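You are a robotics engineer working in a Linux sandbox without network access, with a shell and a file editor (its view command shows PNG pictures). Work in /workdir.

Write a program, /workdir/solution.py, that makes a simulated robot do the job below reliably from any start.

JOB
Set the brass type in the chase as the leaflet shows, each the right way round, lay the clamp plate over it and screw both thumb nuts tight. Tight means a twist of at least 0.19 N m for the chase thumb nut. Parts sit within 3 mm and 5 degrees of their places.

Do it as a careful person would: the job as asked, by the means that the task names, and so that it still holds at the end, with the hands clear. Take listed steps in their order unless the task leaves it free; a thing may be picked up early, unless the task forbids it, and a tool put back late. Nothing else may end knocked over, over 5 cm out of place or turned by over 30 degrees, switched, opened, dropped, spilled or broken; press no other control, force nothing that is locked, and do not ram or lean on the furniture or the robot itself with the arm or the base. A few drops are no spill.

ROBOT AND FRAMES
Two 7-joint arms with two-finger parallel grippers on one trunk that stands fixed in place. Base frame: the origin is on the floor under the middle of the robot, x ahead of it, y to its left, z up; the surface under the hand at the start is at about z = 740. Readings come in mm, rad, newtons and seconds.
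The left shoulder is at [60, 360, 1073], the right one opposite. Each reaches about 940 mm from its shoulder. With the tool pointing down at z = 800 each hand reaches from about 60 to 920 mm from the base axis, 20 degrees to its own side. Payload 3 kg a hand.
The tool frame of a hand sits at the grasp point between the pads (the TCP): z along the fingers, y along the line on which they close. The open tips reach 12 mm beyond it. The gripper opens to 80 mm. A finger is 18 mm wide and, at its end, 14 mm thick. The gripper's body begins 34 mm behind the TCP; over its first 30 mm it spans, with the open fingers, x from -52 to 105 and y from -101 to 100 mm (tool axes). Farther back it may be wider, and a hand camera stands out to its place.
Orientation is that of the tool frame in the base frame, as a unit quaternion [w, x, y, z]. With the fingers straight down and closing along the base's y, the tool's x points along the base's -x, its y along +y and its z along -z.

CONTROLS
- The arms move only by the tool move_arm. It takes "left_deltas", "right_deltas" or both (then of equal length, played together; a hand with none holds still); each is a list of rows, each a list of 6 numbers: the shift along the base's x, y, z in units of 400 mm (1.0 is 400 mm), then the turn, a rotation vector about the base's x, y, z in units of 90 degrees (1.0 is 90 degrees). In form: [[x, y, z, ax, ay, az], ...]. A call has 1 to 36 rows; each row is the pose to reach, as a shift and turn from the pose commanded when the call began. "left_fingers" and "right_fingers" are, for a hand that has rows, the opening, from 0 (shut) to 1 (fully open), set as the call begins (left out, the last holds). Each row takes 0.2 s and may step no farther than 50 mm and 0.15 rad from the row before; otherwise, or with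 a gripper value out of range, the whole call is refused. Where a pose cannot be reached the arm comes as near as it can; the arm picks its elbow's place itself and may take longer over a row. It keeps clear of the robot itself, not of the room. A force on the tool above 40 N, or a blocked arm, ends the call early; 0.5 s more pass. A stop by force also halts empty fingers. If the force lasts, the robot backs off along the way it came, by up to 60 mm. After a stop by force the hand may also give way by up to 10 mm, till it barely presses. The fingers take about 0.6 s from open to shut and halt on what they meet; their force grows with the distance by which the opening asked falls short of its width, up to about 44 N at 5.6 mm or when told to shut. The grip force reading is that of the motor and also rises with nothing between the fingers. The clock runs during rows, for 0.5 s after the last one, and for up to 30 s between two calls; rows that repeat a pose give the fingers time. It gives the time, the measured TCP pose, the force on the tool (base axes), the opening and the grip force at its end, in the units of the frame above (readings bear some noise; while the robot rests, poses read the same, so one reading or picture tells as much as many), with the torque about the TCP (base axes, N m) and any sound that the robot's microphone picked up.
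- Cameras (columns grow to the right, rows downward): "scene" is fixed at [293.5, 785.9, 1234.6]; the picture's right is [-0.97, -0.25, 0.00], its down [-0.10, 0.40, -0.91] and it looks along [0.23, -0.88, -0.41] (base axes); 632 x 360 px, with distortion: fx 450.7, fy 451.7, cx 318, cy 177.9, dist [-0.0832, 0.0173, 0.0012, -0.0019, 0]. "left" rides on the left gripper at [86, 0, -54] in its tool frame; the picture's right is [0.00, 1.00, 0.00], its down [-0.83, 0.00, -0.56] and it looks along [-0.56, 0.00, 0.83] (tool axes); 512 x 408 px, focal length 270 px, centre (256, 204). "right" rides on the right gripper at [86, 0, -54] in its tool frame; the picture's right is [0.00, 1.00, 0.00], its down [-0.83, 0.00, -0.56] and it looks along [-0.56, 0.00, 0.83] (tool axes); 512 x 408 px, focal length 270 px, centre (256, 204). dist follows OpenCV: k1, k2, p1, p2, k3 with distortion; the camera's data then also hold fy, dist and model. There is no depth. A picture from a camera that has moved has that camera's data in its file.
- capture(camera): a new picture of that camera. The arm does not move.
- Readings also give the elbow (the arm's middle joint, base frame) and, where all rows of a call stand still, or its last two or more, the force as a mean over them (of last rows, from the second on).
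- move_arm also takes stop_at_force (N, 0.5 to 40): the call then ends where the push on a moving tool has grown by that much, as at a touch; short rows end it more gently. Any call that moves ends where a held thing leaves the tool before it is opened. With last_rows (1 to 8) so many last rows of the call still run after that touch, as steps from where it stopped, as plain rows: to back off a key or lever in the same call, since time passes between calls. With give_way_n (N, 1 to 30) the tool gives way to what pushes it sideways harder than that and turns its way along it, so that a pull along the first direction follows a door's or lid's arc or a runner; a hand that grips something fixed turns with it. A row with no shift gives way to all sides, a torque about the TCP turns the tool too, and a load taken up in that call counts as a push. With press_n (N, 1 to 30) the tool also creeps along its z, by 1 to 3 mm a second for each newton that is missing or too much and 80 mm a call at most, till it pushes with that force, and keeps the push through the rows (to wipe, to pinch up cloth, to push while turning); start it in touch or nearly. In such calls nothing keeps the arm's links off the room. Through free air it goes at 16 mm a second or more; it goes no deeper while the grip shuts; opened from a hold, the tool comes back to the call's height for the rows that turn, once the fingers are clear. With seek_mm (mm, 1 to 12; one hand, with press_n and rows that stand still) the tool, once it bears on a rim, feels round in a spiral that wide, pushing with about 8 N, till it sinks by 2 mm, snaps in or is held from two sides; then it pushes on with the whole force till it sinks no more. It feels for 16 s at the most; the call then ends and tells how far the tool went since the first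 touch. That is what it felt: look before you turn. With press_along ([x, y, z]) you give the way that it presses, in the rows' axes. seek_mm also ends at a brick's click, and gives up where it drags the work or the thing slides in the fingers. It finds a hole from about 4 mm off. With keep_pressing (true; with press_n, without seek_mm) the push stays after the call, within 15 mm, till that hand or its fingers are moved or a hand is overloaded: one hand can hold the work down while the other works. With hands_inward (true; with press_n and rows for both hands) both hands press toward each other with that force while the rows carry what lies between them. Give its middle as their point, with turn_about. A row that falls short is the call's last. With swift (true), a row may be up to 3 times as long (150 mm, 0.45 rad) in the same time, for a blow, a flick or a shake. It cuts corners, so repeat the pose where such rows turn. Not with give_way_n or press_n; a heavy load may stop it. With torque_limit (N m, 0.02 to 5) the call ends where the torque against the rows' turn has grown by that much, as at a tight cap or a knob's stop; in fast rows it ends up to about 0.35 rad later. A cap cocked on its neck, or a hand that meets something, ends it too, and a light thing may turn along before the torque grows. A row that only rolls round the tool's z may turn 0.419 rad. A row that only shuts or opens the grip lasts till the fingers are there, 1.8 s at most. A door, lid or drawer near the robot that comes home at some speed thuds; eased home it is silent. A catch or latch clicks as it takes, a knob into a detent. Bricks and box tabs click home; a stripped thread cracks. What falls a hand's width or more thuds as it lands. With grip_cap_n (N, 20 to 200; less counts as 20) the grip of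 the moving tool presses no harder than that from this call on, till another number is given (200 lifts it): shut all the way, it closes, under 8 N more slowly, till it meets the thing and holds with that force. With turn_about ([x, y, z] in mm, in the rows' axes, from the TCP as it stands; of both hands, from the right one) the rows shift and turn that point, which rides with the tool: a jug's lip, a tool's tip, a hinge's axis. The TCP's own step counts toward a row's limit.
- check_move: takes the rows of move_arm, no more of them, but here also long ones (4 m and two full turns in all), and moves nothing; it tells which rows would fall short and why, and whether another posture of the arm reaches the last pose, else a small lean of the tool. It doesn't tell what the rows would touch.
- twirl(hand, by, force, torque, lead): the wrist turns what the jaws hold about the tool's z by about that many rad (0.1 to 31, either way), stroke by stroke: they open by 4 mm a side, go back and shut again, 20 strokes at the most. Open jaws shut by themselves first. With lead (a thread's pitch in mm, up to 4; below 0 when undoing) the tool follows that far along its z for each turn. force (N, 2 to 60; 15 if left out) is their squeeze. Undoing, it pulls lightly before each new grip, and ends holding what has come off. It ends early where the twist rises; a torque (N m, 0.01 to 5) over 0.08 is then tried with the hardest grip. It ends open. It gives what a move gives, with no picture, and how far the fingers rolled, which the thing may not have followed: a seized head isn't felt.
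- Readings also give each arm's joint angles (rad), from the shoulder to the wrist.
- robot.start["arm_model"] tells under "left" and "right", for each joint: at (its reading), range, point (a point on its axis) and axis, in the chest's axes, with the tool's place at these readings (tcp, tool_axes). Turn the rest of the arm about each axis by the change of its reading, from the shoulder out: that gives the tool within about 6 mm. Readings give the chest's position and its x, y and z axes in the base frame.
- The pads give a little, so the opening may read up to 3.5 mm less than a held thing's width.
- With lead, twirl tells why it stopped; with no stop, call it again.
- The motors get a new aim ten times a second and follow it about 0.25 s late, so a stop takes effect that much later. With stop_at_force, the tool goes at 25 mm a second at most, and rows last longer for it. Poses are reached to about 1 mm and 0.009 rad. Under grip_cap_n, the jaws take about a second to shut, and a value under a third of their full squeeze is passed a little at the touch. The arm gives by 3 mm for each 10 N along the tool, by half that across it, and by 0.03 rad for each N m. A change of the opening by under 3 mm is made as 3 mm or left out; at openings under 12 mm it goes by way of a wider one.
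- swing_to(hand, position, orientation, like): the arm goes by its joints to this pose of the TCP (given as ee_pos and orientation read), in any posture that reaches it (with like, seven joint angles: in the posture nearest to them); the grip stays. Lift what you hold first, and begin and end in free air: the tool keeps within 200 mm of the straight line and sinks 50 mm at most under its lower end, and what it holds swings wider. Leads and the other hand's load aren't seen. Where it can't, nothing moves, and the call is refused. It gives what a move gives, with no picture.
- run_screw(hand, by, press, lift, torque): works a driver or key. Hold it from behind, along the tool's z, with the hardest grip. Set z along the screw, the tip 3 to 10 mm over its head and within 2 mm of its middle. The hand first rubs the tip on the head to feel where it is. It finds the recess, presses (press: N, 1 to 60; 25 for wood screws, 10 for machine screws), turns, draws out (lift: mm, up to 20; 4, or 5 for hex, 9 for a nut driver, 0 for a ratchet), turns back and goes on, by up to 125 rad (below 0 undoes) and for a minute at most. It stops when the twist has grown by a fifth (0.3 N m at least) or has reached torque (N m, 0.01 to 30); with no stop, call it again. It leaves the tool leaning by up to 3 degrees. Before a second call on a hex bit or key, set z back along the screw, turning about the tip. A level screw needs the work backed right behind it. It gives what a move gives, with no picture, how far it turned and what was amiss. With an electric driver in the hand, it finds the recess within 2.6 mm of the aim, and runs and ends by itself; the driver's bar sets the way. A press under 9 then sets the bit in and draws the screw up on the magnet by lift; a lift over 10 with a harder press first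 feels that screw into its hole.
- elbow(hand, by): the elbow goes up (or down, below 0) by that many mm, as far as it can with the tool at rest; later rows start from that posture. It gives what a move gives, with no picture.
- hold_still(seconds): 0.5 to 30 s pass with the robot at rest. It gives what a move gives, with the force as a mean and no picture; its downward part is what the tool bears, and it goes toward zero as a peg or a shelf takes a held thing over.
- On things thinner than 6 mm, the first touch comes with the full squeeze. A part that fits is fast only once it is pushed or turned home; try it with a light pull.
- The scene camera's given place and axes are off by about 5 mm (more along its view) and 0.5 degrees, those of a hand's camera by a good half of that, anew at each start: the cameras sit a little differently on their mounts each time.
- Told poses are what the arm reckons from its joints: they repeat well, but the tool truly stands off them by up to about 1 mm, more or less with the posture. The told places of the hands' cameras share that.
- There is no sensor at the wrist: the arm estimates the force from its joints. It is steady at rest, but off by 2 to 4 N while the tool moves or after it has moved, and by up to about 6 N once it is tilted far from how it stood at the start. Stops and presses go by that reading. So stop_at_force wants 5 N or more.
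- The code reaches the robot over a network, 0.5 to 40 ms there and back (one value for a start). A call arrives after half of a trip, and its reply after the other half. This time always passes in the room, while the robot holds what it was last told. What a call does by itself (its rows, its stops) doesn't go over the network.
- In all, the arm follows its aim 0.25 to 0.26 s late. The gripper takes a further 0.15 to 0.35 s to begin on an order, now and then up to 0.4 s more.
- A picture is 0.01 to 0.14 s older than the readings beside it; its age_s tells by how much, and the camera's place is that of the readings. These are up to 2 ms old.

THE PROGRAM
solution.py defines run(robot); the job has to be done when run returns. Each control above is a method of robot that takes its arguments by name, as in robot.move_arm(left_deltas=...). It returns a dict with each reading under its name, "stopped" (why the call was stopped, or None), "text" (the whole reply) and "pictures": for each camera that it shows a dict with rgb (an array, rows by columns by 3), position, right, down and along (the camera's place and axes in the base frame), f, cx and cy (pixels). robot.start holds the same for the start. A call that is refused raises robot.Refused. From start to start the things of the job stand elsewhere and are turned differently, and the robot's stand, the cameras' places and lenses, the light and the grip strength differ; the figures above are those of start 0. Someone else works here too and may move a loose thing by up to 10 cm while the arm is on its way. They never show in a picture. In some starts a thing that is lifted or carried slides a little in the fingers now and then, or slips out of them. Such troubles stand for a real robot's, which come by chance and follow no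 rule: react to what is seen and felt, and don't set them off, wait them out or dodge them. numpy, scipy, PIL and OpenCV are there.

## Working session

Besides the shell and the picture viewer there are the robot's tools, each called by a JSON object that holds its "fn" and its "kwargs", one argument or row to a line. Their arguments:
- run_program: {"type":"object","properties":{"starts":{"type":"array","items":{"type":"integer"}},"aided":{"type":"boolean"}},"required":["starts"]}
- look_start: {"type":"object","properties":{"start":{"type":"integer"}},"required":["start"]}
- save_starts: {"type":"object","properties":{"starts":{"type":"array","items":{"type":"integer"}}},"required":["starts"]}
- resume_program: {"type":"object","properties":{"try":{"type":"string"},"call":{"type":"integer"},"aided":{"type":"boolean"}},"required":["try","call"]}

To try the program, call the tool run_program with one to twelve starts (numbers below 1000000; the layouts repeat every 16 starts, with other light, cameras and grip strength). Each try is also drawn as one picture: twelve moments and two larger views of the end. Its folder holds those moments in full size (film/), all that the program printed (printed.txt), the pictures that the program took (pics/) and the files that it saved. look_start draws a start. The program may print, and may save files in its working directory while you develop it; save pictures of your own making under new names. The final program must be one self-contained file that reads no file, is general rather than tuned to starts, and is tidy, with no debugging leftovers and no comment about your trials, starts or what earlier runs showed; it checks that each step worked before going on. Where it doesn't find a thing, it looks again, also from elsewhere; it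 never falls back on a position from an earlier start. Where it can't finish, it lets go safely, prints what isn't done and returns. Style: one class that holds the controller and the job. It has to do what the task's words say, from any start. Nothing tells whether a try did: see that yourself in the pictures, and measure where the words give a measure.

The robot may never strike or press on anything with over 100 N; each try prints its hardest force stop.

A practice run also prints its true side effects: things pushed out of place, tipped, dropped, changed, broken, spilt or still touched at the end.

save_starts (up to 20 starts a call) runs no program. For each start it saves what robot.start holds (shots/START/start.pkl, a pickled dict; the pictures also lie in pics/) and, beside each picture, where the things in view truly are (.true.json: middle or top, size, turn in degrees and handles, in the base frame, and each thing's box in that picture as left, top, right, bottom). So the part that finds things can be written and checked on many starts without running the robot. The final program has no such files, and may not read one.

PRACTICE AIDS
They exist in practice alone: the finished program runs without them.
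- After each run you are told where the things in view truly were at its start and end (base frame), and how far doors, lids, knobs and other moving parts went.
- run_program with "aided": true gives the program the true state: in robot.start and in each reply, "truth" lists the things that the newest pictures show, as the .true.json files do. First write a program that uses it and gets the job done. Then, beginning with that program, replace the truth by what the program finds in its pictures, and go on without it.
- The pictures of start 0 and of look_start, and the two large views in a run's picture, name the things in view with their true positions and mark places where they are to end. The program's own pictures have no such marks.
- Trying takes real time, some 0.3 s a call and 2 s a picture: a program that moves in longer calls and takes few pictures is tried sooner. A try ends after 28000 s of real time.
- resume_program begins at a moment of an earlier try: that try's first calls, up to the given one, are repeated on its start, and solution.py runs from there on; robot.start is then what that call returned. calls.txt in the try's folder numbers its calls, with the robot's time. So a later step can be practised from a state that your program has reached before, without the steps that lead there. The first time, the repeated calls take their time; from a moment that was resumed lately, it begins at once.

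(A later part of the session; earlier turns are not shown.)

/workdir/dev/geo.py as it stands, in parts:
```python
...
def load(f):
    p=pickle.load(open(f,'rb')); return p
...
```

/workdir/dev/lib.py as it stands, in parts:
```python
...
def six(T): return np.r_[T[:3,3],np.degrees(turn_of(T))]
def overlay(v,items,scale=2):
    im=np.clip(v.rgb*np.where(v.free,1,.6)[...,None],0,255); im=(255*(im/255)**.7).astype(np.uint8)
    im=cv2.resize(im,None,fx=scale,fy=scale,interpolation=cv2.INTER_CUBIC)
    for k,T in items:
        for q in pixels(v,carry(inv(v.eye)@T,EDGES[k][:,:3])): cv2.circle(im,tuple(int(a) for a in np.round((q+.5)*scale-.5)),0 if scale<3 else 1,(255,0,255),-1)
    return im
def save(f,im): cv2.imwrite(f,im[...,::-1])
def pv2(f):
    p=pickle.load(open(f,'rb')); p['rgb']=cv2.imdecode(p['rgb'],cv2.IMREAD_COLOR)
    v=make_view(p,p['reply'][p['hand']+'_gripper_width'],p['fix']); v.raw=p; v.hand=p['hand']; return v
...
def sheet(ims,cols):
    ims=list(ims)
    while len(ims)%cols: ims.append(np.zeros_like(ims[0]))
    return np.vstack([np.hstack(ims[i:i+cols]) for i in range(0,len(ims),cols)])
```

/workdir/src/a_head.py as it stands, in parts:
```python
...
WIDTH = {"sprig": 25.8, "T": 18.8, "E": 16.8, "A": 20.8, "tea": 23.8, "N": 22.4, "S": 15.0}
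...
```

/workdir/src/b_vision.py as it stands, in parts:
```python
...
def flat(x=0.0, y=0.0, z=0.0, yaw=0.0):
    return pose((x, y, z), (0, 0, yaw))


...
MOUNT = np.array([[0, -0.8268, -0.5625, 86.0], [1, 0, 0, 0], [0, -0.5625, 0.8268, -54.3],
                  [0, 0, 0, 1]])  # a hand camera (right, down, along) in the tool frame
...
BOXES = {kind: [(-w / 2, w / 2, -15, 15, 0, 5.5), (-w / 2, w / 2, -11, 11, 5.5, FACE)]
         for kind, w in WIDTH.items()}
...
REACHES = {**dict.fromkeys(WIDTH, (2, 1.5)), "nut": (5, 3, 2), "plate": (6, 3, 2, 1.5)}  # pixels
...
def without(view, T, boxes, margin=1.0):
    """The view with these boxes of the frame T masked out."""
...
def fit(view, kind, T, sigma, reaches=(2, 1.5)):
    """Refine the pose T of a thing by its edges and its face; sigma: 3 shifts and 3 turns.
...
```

View /tmp/a.png

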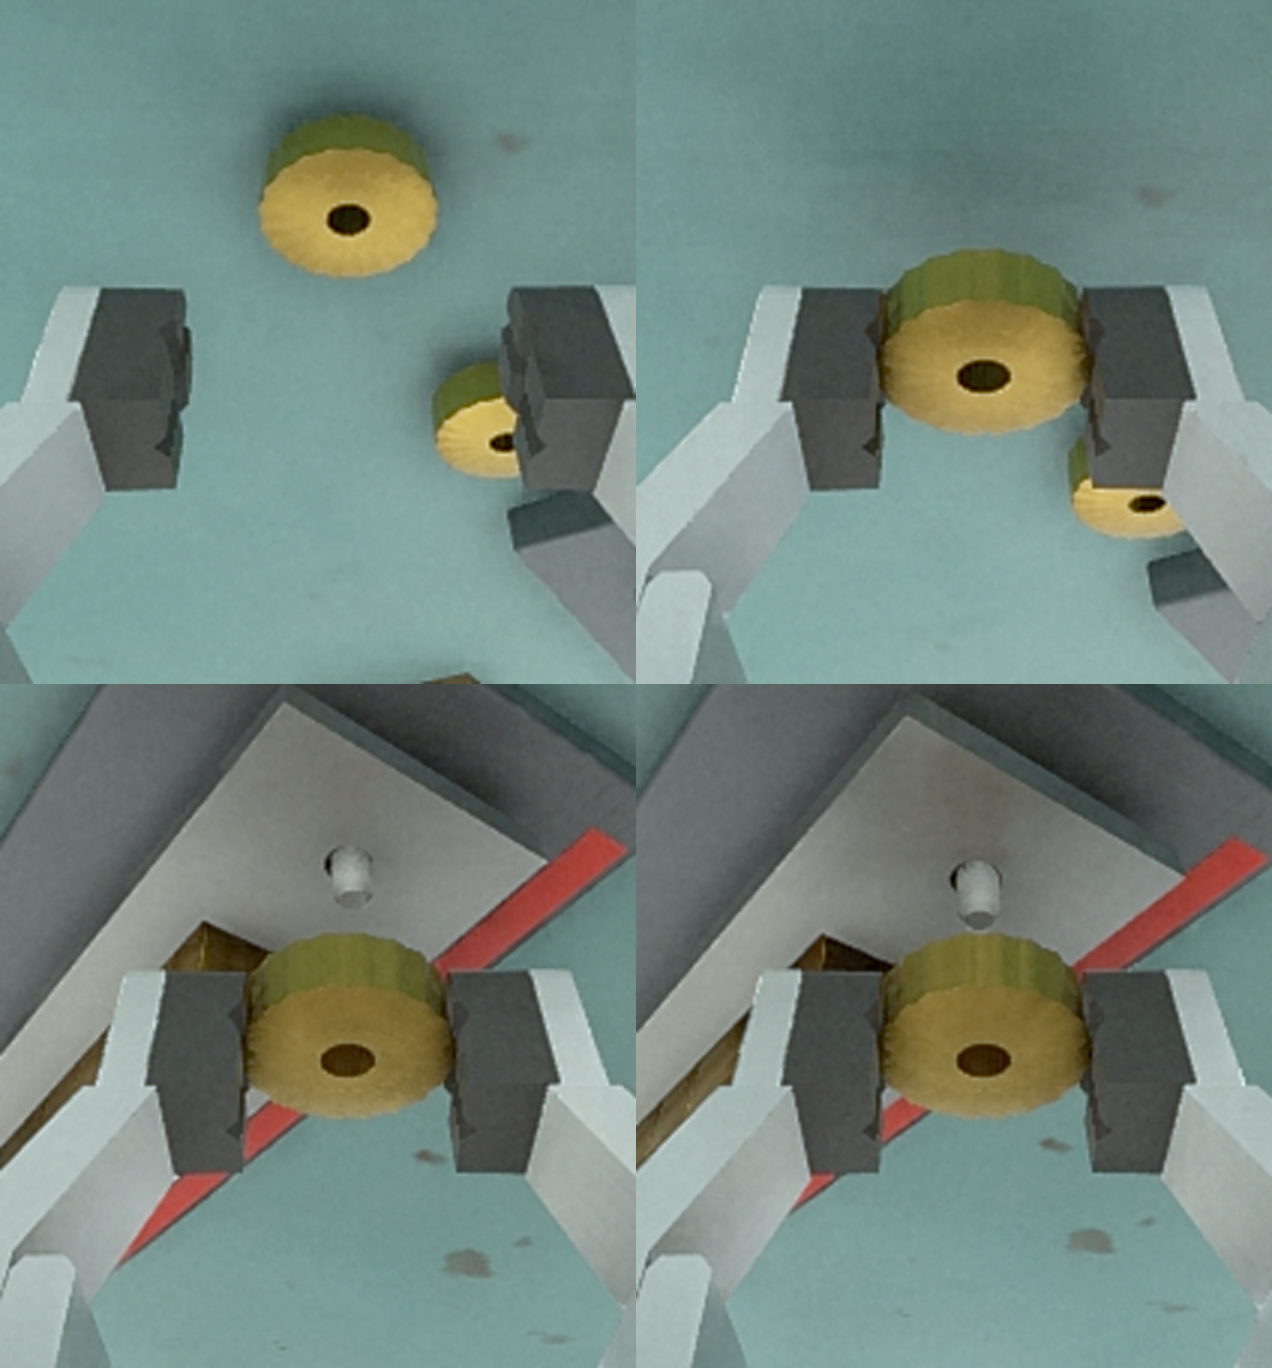

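```bash
cd /workdir && cat > dev/f2.py <<'E'
exec(open('dev/lib.py').read())
for s in range(6):
    last=None
    for f in sorted(glob.glob(f'runs/016_start{s}/v*.pkl')):
        p=pickle.load(open(f,'rb'))
        if not p['held']: last=None; continue
        v=pv2(f); kind=p['held'].split()[0]
        if kind=='plate': continue
        tool=v.told@inv(MOUNT)
        if last!=p['held']: H0=p['in_hand']; last=p['held']; print()
        w=v
        for n in p['placed']:
            if n!='plate': w=without(w,p['things'][n],BOXES[n.split()[0]])
        sigma=(3,3,3,*(0.005+0.15*abs(H0[1,:3])))
        T,sc=fit(w,kind,tool@p['in_hand'],sigma,REACHES[kind])
        mid=flat(z=15 if kind in WIDTH else 5)
        d=six(inv(tool@H0@mid)@T@mid); d0=six(inv(tool@H0)@T)
        T2,sc2=fit(w,kind,tool@p['in_hand'],(2,2,0,0,0,0.005),REACHES[kind])
        print(s,f[-8:-4],kind,f'{sc:.2f}',d,'base',d0[:3],'| tight',f'{sc2:.2f}',six(inv(tool@H0)@T2)[:3], 'camx',np.sign(H0[0,0]))
E
python3 dev/f2.py | cut -c1-150 | awk 'NR<=125'
```

```text
0 v020 sprig 0.96 [ 0.07 -0.06  0.08  0.17 -0.85  0.15] base [ 0.3  -0.01  0.08] | tight 0.96 [ 0.14 -0.12  0.  ] camx -1.0
0 v021 sprig 0.94 [ 0.15 -0.05 -0.    0.1  -0.55  0.16] base [ 0.3  -0.03 -0.  ] | tight 0.94 [ 0.12 -0.09  0.  ] camx -1.0

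0 v024 sprig 0.95 [ 0.01 -0.   -0.04  0.08 -0.65  0.14] base [ 0.18  0.02 -0.04] | tight 0.95 [-0.08 -0.04  0.  ] camx -1.0

1 v020 sprig 0.88 [ 0.   -0.03 -0.17  0.19  0.6  -0.24] base [-0.16  0.02 -0.17] | tight 0.88 [ 0.25 -0.06 -0.  ] camx 1.0
1 v021 sprig 0.92 [ 0.19 -0.01  0.    0.12  0.71 -0.25] base [0.   0.02 0.01] | tight 0.92 [ 0.21 -0.05  0.  ] camx 1.0
1 v022 sprig 0.92 [ 0.15 -0.01 -0.01  0.12  0.78 -0.3 ] base [-0.06  0.02 -0.01] | tight 0.92 [ 0.19 -0.05 -0.  ] camx 1.0

1 v026 T 0.95 [-0.39 -0.02  0.13 -0.04 -0.44  0.03] base [-0.27 -0.04  0.13] | tight 0.95 [-0.23  0.02 -0.  ] camx -1.0
1 v027 T 0.95 [ 0.03  0.05 -0.14 -0.03 -0.32 -0.05] base [ 0.11  0.04 -0.14] | tight 0.95 [-0.23  0.06  0.  ] camx -1.0
1 v028 T 0.89 [ 0.61  0.1  -0.45 -0.06 -0.74  0.11] base [ 0.8   0.09 -0.45] | tight 0.89 [-0.19  0.13  0.  ] camx -1.0

1 v032 E 0.90 [-0.48 -0.    0.6  -0.16 -0.53  0.17] base [-0.34 -0.04  0.6 ] | tight 0.89 [ 0.38  0.04 -0.  ] camx -1.0
1 v033 E 0.96 [-0.5  -0.01  0.6  -0.21 -0.35  0.19] base [-0.41 -0.07  0.6 ] | tight 0.94 [0.39 0.07 0.  ] camx -1.0

1 v036 E 0.96 [ 0.38 -0.02  0.14 -0.04 -0.45  0.03] base [ 0.5  -0.03  0.14] | tight 0.96 [ 0.55 -0.    0.  ] camx -1.0
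1 v037 E 0.93 [ 0.3  -0.03  0.22 -0.02 -0.63  0.03] base [ 0.47 -0.04  0.22] | tight 0.92 [ 0.57 -0.03  0.  ] camx -1.0
1 v038 E 0.95 [ 0.43 -0.03  0.14 -0.02 -0.65 -0.06] base [ 0.6  -0.03  0.14] | tight 0.94 [ 0.59 -0.03  0.  ] camx -1.0

1 v042 A 0.92 [-0.39 -0.09  0.29  0.05 -0.04  0.13] base [-0.38 -0.08  0.29] | tight 0.92 [ 0.02 -0.09  0.  ] camx -1.0
1 v043 A 0.92 [ 0.53 -0.1  -0.27  0.14 -0.48  0.14] base [ 0.66 -0.06 -0.27] | tight 0.92 [ 0.04 -0.1  -0.  ] camx -1.0
1 v044 A 0.93 [ 0.77 -0.11 -0.39  0.17 -0.71  0.22] base [ 0.96 -0.06 -0.39] | tight 0.93 [ 0.09 -0.1  -0.  ] camx -1.0

1 v048 tea 0.91 [-0.53  0.01 -0.01 -0.06  0.38 -0.15] base [-0.63 -0.01 -0.01] | tight 0.91 [-0.48  0.02  0.  ] camx 1.0
1 v049 tea 0.90 [-0.9   0.01 -0.27 -0.04  0.33 -0.24] base [-0.99  0.   -0.27] | tight 0.90 [-0.47  0.02  0.  ] camx 1.0

1 v052 tea 0.91 [-0.07  0.01  0.18  0.05 -0.34  0.04] base [0.02 0.03 0.18] | tight 0.90 [0.17 0.02 0.  ] camx -1.0
1 v053 tea 0.89 [ 0.67  0.01 -0.24  0.08 -0.7   0.03] base [ 0.85  0.03 -0.24] | tight 0.88 [0.2 0.  0. ] camx -1.0
1 v054 tea 0.93 [ 0.86  0.03 -0.34  0.17 -0.79  0.03] base [ 1.06  0.08 -0.34] | tight 0.92 [0.25 0.01 0.  ] camx -1.0

1 v064 nut 1.00 [-0.18  0.   -0.74  0.07 -0.11  0.  ] base [-0.17  0.01 -0.74] | tight 0.93 [ 0.63 -0.02  0.  ] camx 1.0
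1 v065 nut 0.91 [ 0.83  0.01  0.06  0.15 -1.36  0.  ] base [0.95 0.02 0.06] | tight 0.88 [ 0.52 -0.01  0.  ] camx 1.0
1 v066 nut 0.92 [ 1.11  0.07  0.32  0.3  -1.13  0.01] base [1.21 0.09 0.32] | tight 0.80 [2.79 0.09 1.27] camx 1.0
1 v067 nut 0.91 [ 1.56  0.01  0.62  0.34 -2.15  0.01] base [1.75 0.04 0.62] | tight 0.85 [2.77 0.02 1.27] camx 1.0
1 v068 nut 0.89 [ 1.59 -0.01  0.66  0.3  -2.76  0.01] base [1.83 0.02 0.66] | tight 0.86 [2.74 0.01 1.27] camx 1.0
1 v069 nut 0.84 [ 1.47  0.    0.68  0.38 -2.54  0.01] base [1.69 0.04 0.68] | tight 0.82 [2.58 0.01 1.26] camx 1.0
1 v070 nut 0.86 [ 1.42 -0.01  0.5   0.29 -3.98  0.01] base [1.77 0.01 0.52] | tight 0.79 [2.46 0.03 1.25] camx 1.0
1 v071 nut 0.84 [ 1.93  0.03  0.95  0.43 -4.84  0.02] base [2.35 0.07 0.97] | tight 0.82 [4.12 0.08 2.17] camx 1.0
1 v072 nut 0.87 [ 1.98  0.04  0.99  0.41 -5.6   0.01] base [2.47 0.07 1.01] | tight 0.82 [4.08 0.1  2.16] camx 1.0
1 v073 nut 0.85 [ 2.45  0.02  1.35  0.37 -6.66  0.01] base [3.03 0.05 1.38] | tight 0.89 [4.03 0.08 2.16] camx 1.0
1 v074 nut 0.84 [ 2.51  0.    1.36  0.32 -7.77  0.01] base [3.19 0.03 1.4 ] | tight 0.78 [3.9  0.07 2.14] camx 1.0
1 v075 nut 0.90 [ 0.08 -0.01 -0.7   0.37 -6.94  0.01] base [ 0.68  0.03 -0.66] | tight 0.77 [4.59 0.12 2.35] camx 1.0

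1 v078 nut 0.86 [-0.98 -0.04 -1.03  0.05 -0.66  0.  ] base [-0.92 -0.04 -1.03] | tight 0.81 [-0.02 -0.07  0.  ] camx 1.0
1 v079 nut 0.87 [ 1.   -0.03  0.74  0.14 -1.8   0.  ] base [ 1.16 -0.02  0.74] | tight 0.93 [-0.19 -0.08  0.  ] camx 1.0
1 v080 nut 0.84 [ 1.36  0.04  1.05  0.38 -1.97  0.01] base [1.54 0.07 1.05] | tight 0.84 [2.11 0.04 1.42] camx 1.0
1 v081 nut 0.88 [ 1.99  0.04  1.5   0.37 -3.18  0.01] base [2.26 0.07 1.51] | tight 0.88 [2.01 0.03 1.41] camx 1.0
1 v082 nut 0.86 [ 1.63  0.02  1.27  0.31 -3.3   0.  ] base [1.92 0.05 1.28] | tight 0.87 [1.91 0.04 1.41] camx 1.0
1 v083 nut 0.90 [ 1.45  0.04  1.15  0.42 -3.55  0.01] base [1.76 0.08 1.16] | tight 0.91 [1.84 0.03 1.4 ] camx 1.0
1 v084 nut 0.84 [ 1.47  0.04  1.18  0.46 -3.96  0.01] base [1.81 0.08 1.19] | tight 0.82 [2.5  0.06 1.64] camx 1.0

1 v088 nut 0.99 [ 0.71  0.   -0.43 -0.01  0.06  0.  ] base [ 0.7   0.   -0.43] | tight 1.00 [ 0.2  -0.01 -0.  ] camx -1.0
1 v089 nut 0.85 [-1.27 -0.05  0.93 -0.14  3.78  0.  ] base [-1.6  -0.06  0.94] | tight 0.78 [0.39 0.04 0.  ] camx -1.0
1 v090 nut 0.84 [-1.02 -0.07  0.74 -0.25  3.42  0.01] base [-1.32 -0.09  0.75] | tight 0.82 [ 0.2   0.04 -0.23] camx -1.0

2 v021 sprig 0.94 [-0.1  -0.23  0.15  0.28 -0.65  0.05] base [ 0.06 -0.16  0.15] | tight 0.94 [ 0.07 -0.3   0.  ] camx -1.0
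2 v022 sprig 0.94 [-0.11 -0.18  0.16  0.26 -0.54  0.11] base [ 0.04 -0.11  0.16] | tight 0.94 [ 0.09 -0.25  0.  ] camx -1.0
2 v023 sprig 0.95 [ 0.14 -0.2   0.05  0.12 -0.62  0.24] base [ 0.31 -0.17  0.05] | tight 0.94 [ 0.15 -0.25  0.  ] camx -1.0

2 v027 T 0.95 [ 0.45  0.24  0.04 -0.01  0.33 -0.11] base [0.37 0.24 0.04] | tight 0.95 [0.41 0.26 0.  ] camx 1.0
2 v028 T 0.94 [ 0.54  0.15  0.1   0.14  0.74 -0.25] base [0.34 0.18 0.11] | tight 0.93 [0.42 0.2  0.  ] camx 1.0

2 v031 T 0.96 [ 0.17 -0.19  0.07  0.01 -0.34 -0.06] base [ 0.26 -0.19  0.07] | tight 0.96 [ 0.26 -0.18  0.  ] camx -1.0
2 v032 T 0.96 [ 0.24 -0.18  0.05 -0.03 -0.64 -0.04] base [ 0.41 -0.18  0.05] | tight 0.96 [ 0.25 -0.14  0.  ] camx -1.0
2 v033 T 0.95 [-0.03 -0.18  0.2  -0.04 -0.63  0.06] base [ 0.14 -0.19  0.2 ] | tight 0.94 [ 0.24 -0.13  0.  ] camx -1.0

2 v037 E 0.88 [-0.47 -0.13 -0.27  0.   -0.01 -0.15] base [-0.46 -0.13 -0.27] | tight 0.88 [-0.05 -0.12  0.  ] camx 1.0
2 v038 E 0.87 [-0.43 -0.17 -0.26  0.03  0.13 -0.14] base [-0.47 -0.16 -0.26] | tight 0.87 [-0.03 -0.15 -0.  ] camx 1.0
2 v039 E 0.88 [-0.58 -0.14 -0.32  0.11  0.24 -0.12] base [-0.64 -0.11 -0.32] | tight 0.89 [ 0.01 -0.12  0.  ] camx 1.0

2 v043 A 0.96 [ 0.21 -0.32  0.3   0.22  0.21 -0.12] base [ 0.15 -0.26  0.3 ] | tight 0.96 [0.25 0.1  0.  ] camx 1.0
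2 v044 A 0.95 [ 0.23 -0.13  0.24  0.65 -0.02 -0.15] base [0.23 0.04 0.24] | tight 0.94 [0.24 0.12 0.  ] camx 1.0

2 v047 A 0.96 [-0.32 -0.25  0.28  0.17 -0.53 -0.02] base [-0.18 -0.21  0.28] | tight 0.95 [ 0.08 -0.26  0.  ] camx -1.0
2 v048 A 0.97 [ 0.48 -0.24 -0.14  0.24 -0.8  -0.03] base [ 0.69 -0.18 -0.14] | tight 0.96 [ 0.13 -0.2   0.  ] camx -1.0
2 v049 A 0.95 [-0.01 -0.22  0.11  0.13 -0.51 -0.01] base [ 0.12 -0.19  0.11] | tight 0.95 [ 0.12 -0.21  0.  ] camx -1.0

2 v053 tea 0.93 [-0.17 -0.26 -0.41 -0.14 -0.32  0.11] base [-0.08 -0.29 -0.41] | tight 0.93 [-0.85 -0.23  0.  ] camx -1.0
2 v054 tea 0.88 [ 0.38 -0.23 -0.72 -0.07 -0.2   0.09] base [ 0.43 -0.25 -0.72] | tight 0.87 [-0.9  -0.22 -0.  ] camx -1.0
2 v055 tea 0.94 [ 0.67 -0.24 -0.86 -0.07 -0.42  0.22] base [ 0.78 -0.26 -0.86] | tight 0.94 [-0.91 -0.22  0.  ] camx -1.0

3 v020 sprig 0.91 [-0.1   0.35 -0.08  0.72  0.05 -0.04] base [-0.11  0.54 -0.08] | tight 0.90 [-0.08  0.16  0.  ] camx 1.0

3 v024 sprig 0.93 [-0.2  -0.    0.19  0.58 -0.15 -0.06] base [-0.16  0.15  0.19] | tight 0.92 [-0.22  0.24  0.  ] camx 1.0
3 v025 sprig 0.93 [-0.24 -0.01  0.22  0.72 -0.04  0.05] base [-0.23  0.18  0.22] | tight 0.93 [-0.24  0.26 -0.  ] camx 1.0

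3 v028 sprig 0.90 [ 0.22 -0.2  -0.03  0.13  0.93 -0.08] base [-0.02 -0.17 -0.03] | tight 0.90 [ 0.31 -0.25 -0.  ] camx 1.0
3 v029 sprig 0.95 [ 0.27 -0.21  0.02  0.06  0.83 -0.12] base [ 0.06 -0.19  0.02] | tight 0.95 [ 0.28 -0.26 -0.  ] camx 1.0
3 v030 sprig 0.96 [ 0.28 -0.2   0.05  0.04  0.95 -0.18] base [ 0.03 -0.19  0.05] | tight 0.95 [ 0.27 -0.25 -0.  ] camx 1.0

3 v037 T 0.92 [-0.93 -0.06  0.7  -0.08 -0.72 -0.06] base [-0.74 -0.08  0.71] | tight 0.91 [ 0.04 -0.02  0.  ] camx -1.0
3 v038 T 0.95 [-0.3  -0.06  0.36 -0.01 -1.08 -0.09] base [-0.02 -0.06  0.36] | tight 0.94 [ 0.13 -0.01  0.  ] camx -1.0
3 v039 T 0.91 [-0.59  0.05  0.48 -0.17 -0.54 -0.02] base [-0.45  0.    0.48] | tight 0.90 [0.11 0.08 0.  ] camx -1.0

3 v043 E 0.89 [ 0.1  -0.13  0.49  0.03  0.61 -0.06] base [-0.06 -0.12  0.49] | tight 0.87 [-0.62 -0.15 -0.  ] camx 1.0
3 v044 E 0.61 [-0.12 -0.16 -0.14 -0.25  8.19  0.03] base [-2.26 -0.22  0.01] | tight 0.91 [ 1.73 -0.09 -0.  ] camx 1.0
3 v045 E 0.94 [ 0.18 -0.12 -0.95 -0.15  1.51 -0.04] base [-0.21 -0.16 -0.94] | tight 0.94 [ 1.92 -0.1  -0.  ] camx 1.0

3 v049 A 0.98 [ 0.12 -0.01  0.23  0.06 -0.49  0.13] base [0.25 0.   0.23] | tight 0.97 [ 0.4  0.  -0. ] camx -1.0
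3 v050 A 0.96 [ 0.66 -0.05 -0.1   0.13 -0.85  0.07] base [ 0.88 -0.01 -0.1 ] | tight 0.95 [ 0.4  -0.02  0.  ] camx -1.0
3 v051 A 0.96 [ 0.25 -0.02  0.14  0.07 -0.58  0.16] base [ 0.4  -0.    0.14] | tight 0.95 [ 0.39  0.   -0.  ] camx -1.0

3 v055 tea 0.95 [ 0.16  0.01 -0.35 -0.01 -0.7   0.11] base [ 0.34  0.01 -0.35] | tight 0.94 [-0.35  0.02  0.  ] camx -1.0
3 v056 tea 0.92 [ 0.57  0.01 -0.59 -0.06 -0.93 -0.03] base [ 0.81 -0.   -0.59] | tight 0.92 [-0.42  0.03  0.  ] camx -1.0
3 v057 tea 0.95 [ 0.59  0.03 -0.65  0.03 -0.55 -0.13] base [ 0.73  0.04 -0.65] | tight 0.95 [-0.39  0.02 -0.  ] camx -1.0

4 v025 sprig 0.91 [ 0.13  0.16  0.18  0.26 -1.43  0.53] base [0.51 0.23 0.18] | tight 0.90 [0.27 0.06 0.  ] camx -1.0
4 v026 sprig 0.96 [ 0.19  0.07  0.1   0.27 -0.69  0.16] base [0.37 0.14 0.1 ] | tight 0.96 [ 0.28 -0.    0.  ] camx -1.0
4 v027 sprig 0.96 [ 0.22  0.07  0.08  0.29 -0.64  0.06] base [0.39 0.15 0.08] | tight 0.96 [0.27 0.   0.  ] camx -1.0

4 v031 T 0.96 [-0.72 -0.    0.62  0.15 -0.74 -0.13] base [-0.52  0.04  0.62] | tight 0.95 [ 0.16  0.08 -0.  ] camx -1.0
4 v032 T 0.96 [ 0.32  0.03  0.02  0.13 -1.02 -0.36] base [0.59 0.06 0.02] | tight 0.95 [ 0.21  0.06 -0.  ] camx -1.0
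4 v033 T 0.91 [ 0.48  0.11 -0.11 -0.02 -0.68 -0.43] base [ 0.66  0.11 -0.11] | tight 0.91 [ 0.25  0.17 -0.  ] camx -1.0

4 v037 E 0.94 [ 0.11 -0.12 -0.1   0.07  0.42  0.02] base [ 0.  -0.1 -0.1] | tight 0.94 [ 0.28 -0.12  0.  ] camx 1.0
4 v038 E 0.91 [ 0.04 -0.08 -0.16  0.    0.33  0.  ] base [-0.05 -0.08 -0.16] | tight 0.91 [ 0.32 -0.08  0.  ] camx 1.0
4 v039 E 0.94 [-0.2  -0.04 -0.28  0.15  0.58 -0.2 ] base [-0.36 -0.   -0.28] | tight 0.94 [ 0.34 -0.03  0.  ] camx 1.0

4 v043 A 0.96 [-0.04  0.    0.58  0.2  -0.69  0.13] base [0.14 0.05 0.58] | tight 0.95 [ 0.78 -0.    0.  ] camx -1.0
4 v044 A -0.04 [ 3.13  0.1  -2.06 -0.24  7.72 -0.11] base [ 1.11  0.04 -1.93] | tight -0.15 [ 1.23  0.   -0.  ] camx -1.0
4 v045 A 0.97 [-0.23  0.05 -2.15  0.39  0.57 -0.17] base [-0.38  0.15 -2.15] | tight 0.97 [ 0.44  0.07 -2.6 ] camx -1.0

4 v049 tea 0.96 [ 0.35 -0.06  0.17  0.06 -0.78 -0.08] base [ 0.55 -0.04  0.17] | tight 0.95 [ 0.52 -0.05 -0.  ] camx -1.0
```

```bash
cd /workdir && sed -n 50,62p runs/016_start0/log.txt | cut -c1-170; cat > dev/f3.py <<'E'
exec(open('dev/lib.py').read())
ims=[]
for s,n in ((0,25),(0,26),(1,56),(3,10)):
    v=pv2(f'runs/016_start{s}/v{n:03d}.pkl')
    r,g,b=np.moveaxis(v.rgb,2,0)
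    br=np.clip((np.minimum(r,g)-b)/(g+20),0,.4)/.4*255
    ims+= [overlay(v,[],1),np.dstack([br]*3).astype(np.uint8)]
save('/tmp/a.png',sheet(ims,4))
E
python3 dev/f3.py
```

```text
      fit view24 sprig 0.950457 d [-0.08, -0.04, 0.0, 0.0, 0.0, 0.2] at [531.17, -60.93, 755.38, 0.0, -0.0, 0.16]
      in_hand [-1.98, 0.1, 21.01] [-1.98, -0.04, 21.01, 0.79, 180.0, -0.18] w 21.80
   c85 move_arm stopped in row 4 (left hand): the held thing left the tool; the commanded pose is now the measured one (stopped in row 4 (left hand): the held thing left 
   !! set_type RuntimeError('the sprig slipped out of the fingers')
[137 c85 left] let_go
[137 c85 left] release
[140 c87 left] forget sprig
[140 c87 left] set_type sprig
[140 c87 left] look_at [550.84, -65.85, 740.44] 260
[143 c90 left] look_at [550.84, -65.85, 740.44] 170
[146 c93 left] look_at [590.0, -135.0, 740.44] 260
[146 c93 left] park
   c95 elbow None () (left hand out of reach, approached as far as the arm can: row 1)
```

View /tmp/a.png

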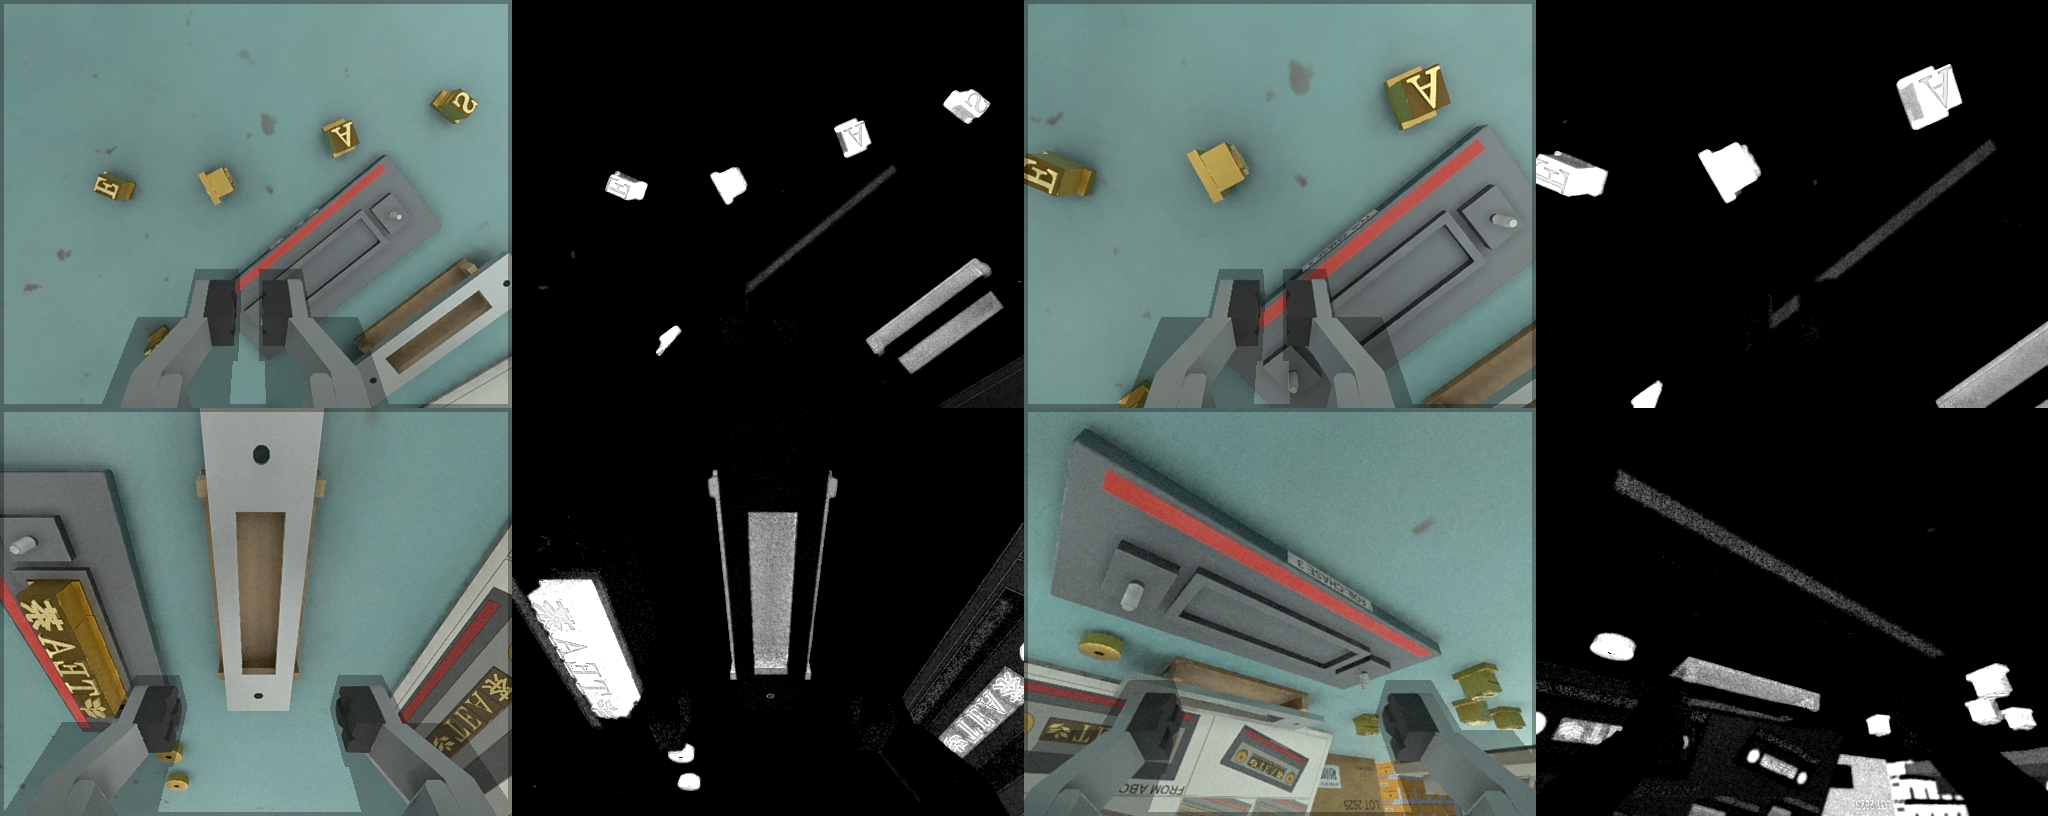

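```bash
cd /workdir && cat > dev/f3.py <<'E'
exec(open('dev/lib.py').read())
ims=[]
for s,n in ((0,26),(1,56),(2,45),(3,49),(4,43),(5,30)):
    v=pv2(f'runs/016_start{s}/v{n:03d}.pkl')
    r,g,b=np.moveaxis(v.rgb,2,0)
    m=(g-b-0.7*np.maximum(r-g,0)-2*np.maximum(g-r,0))/(g+20)
    br=np.clip(m,0,.3)/.3*255
    ims+= [overlay(v,[],1),np.dstack([br]*3).astype(np.uint8)]
save('/tmp/a.png',sheet(ims,4))
E
python3 dev/f3.py
```

```text
(no output)
```

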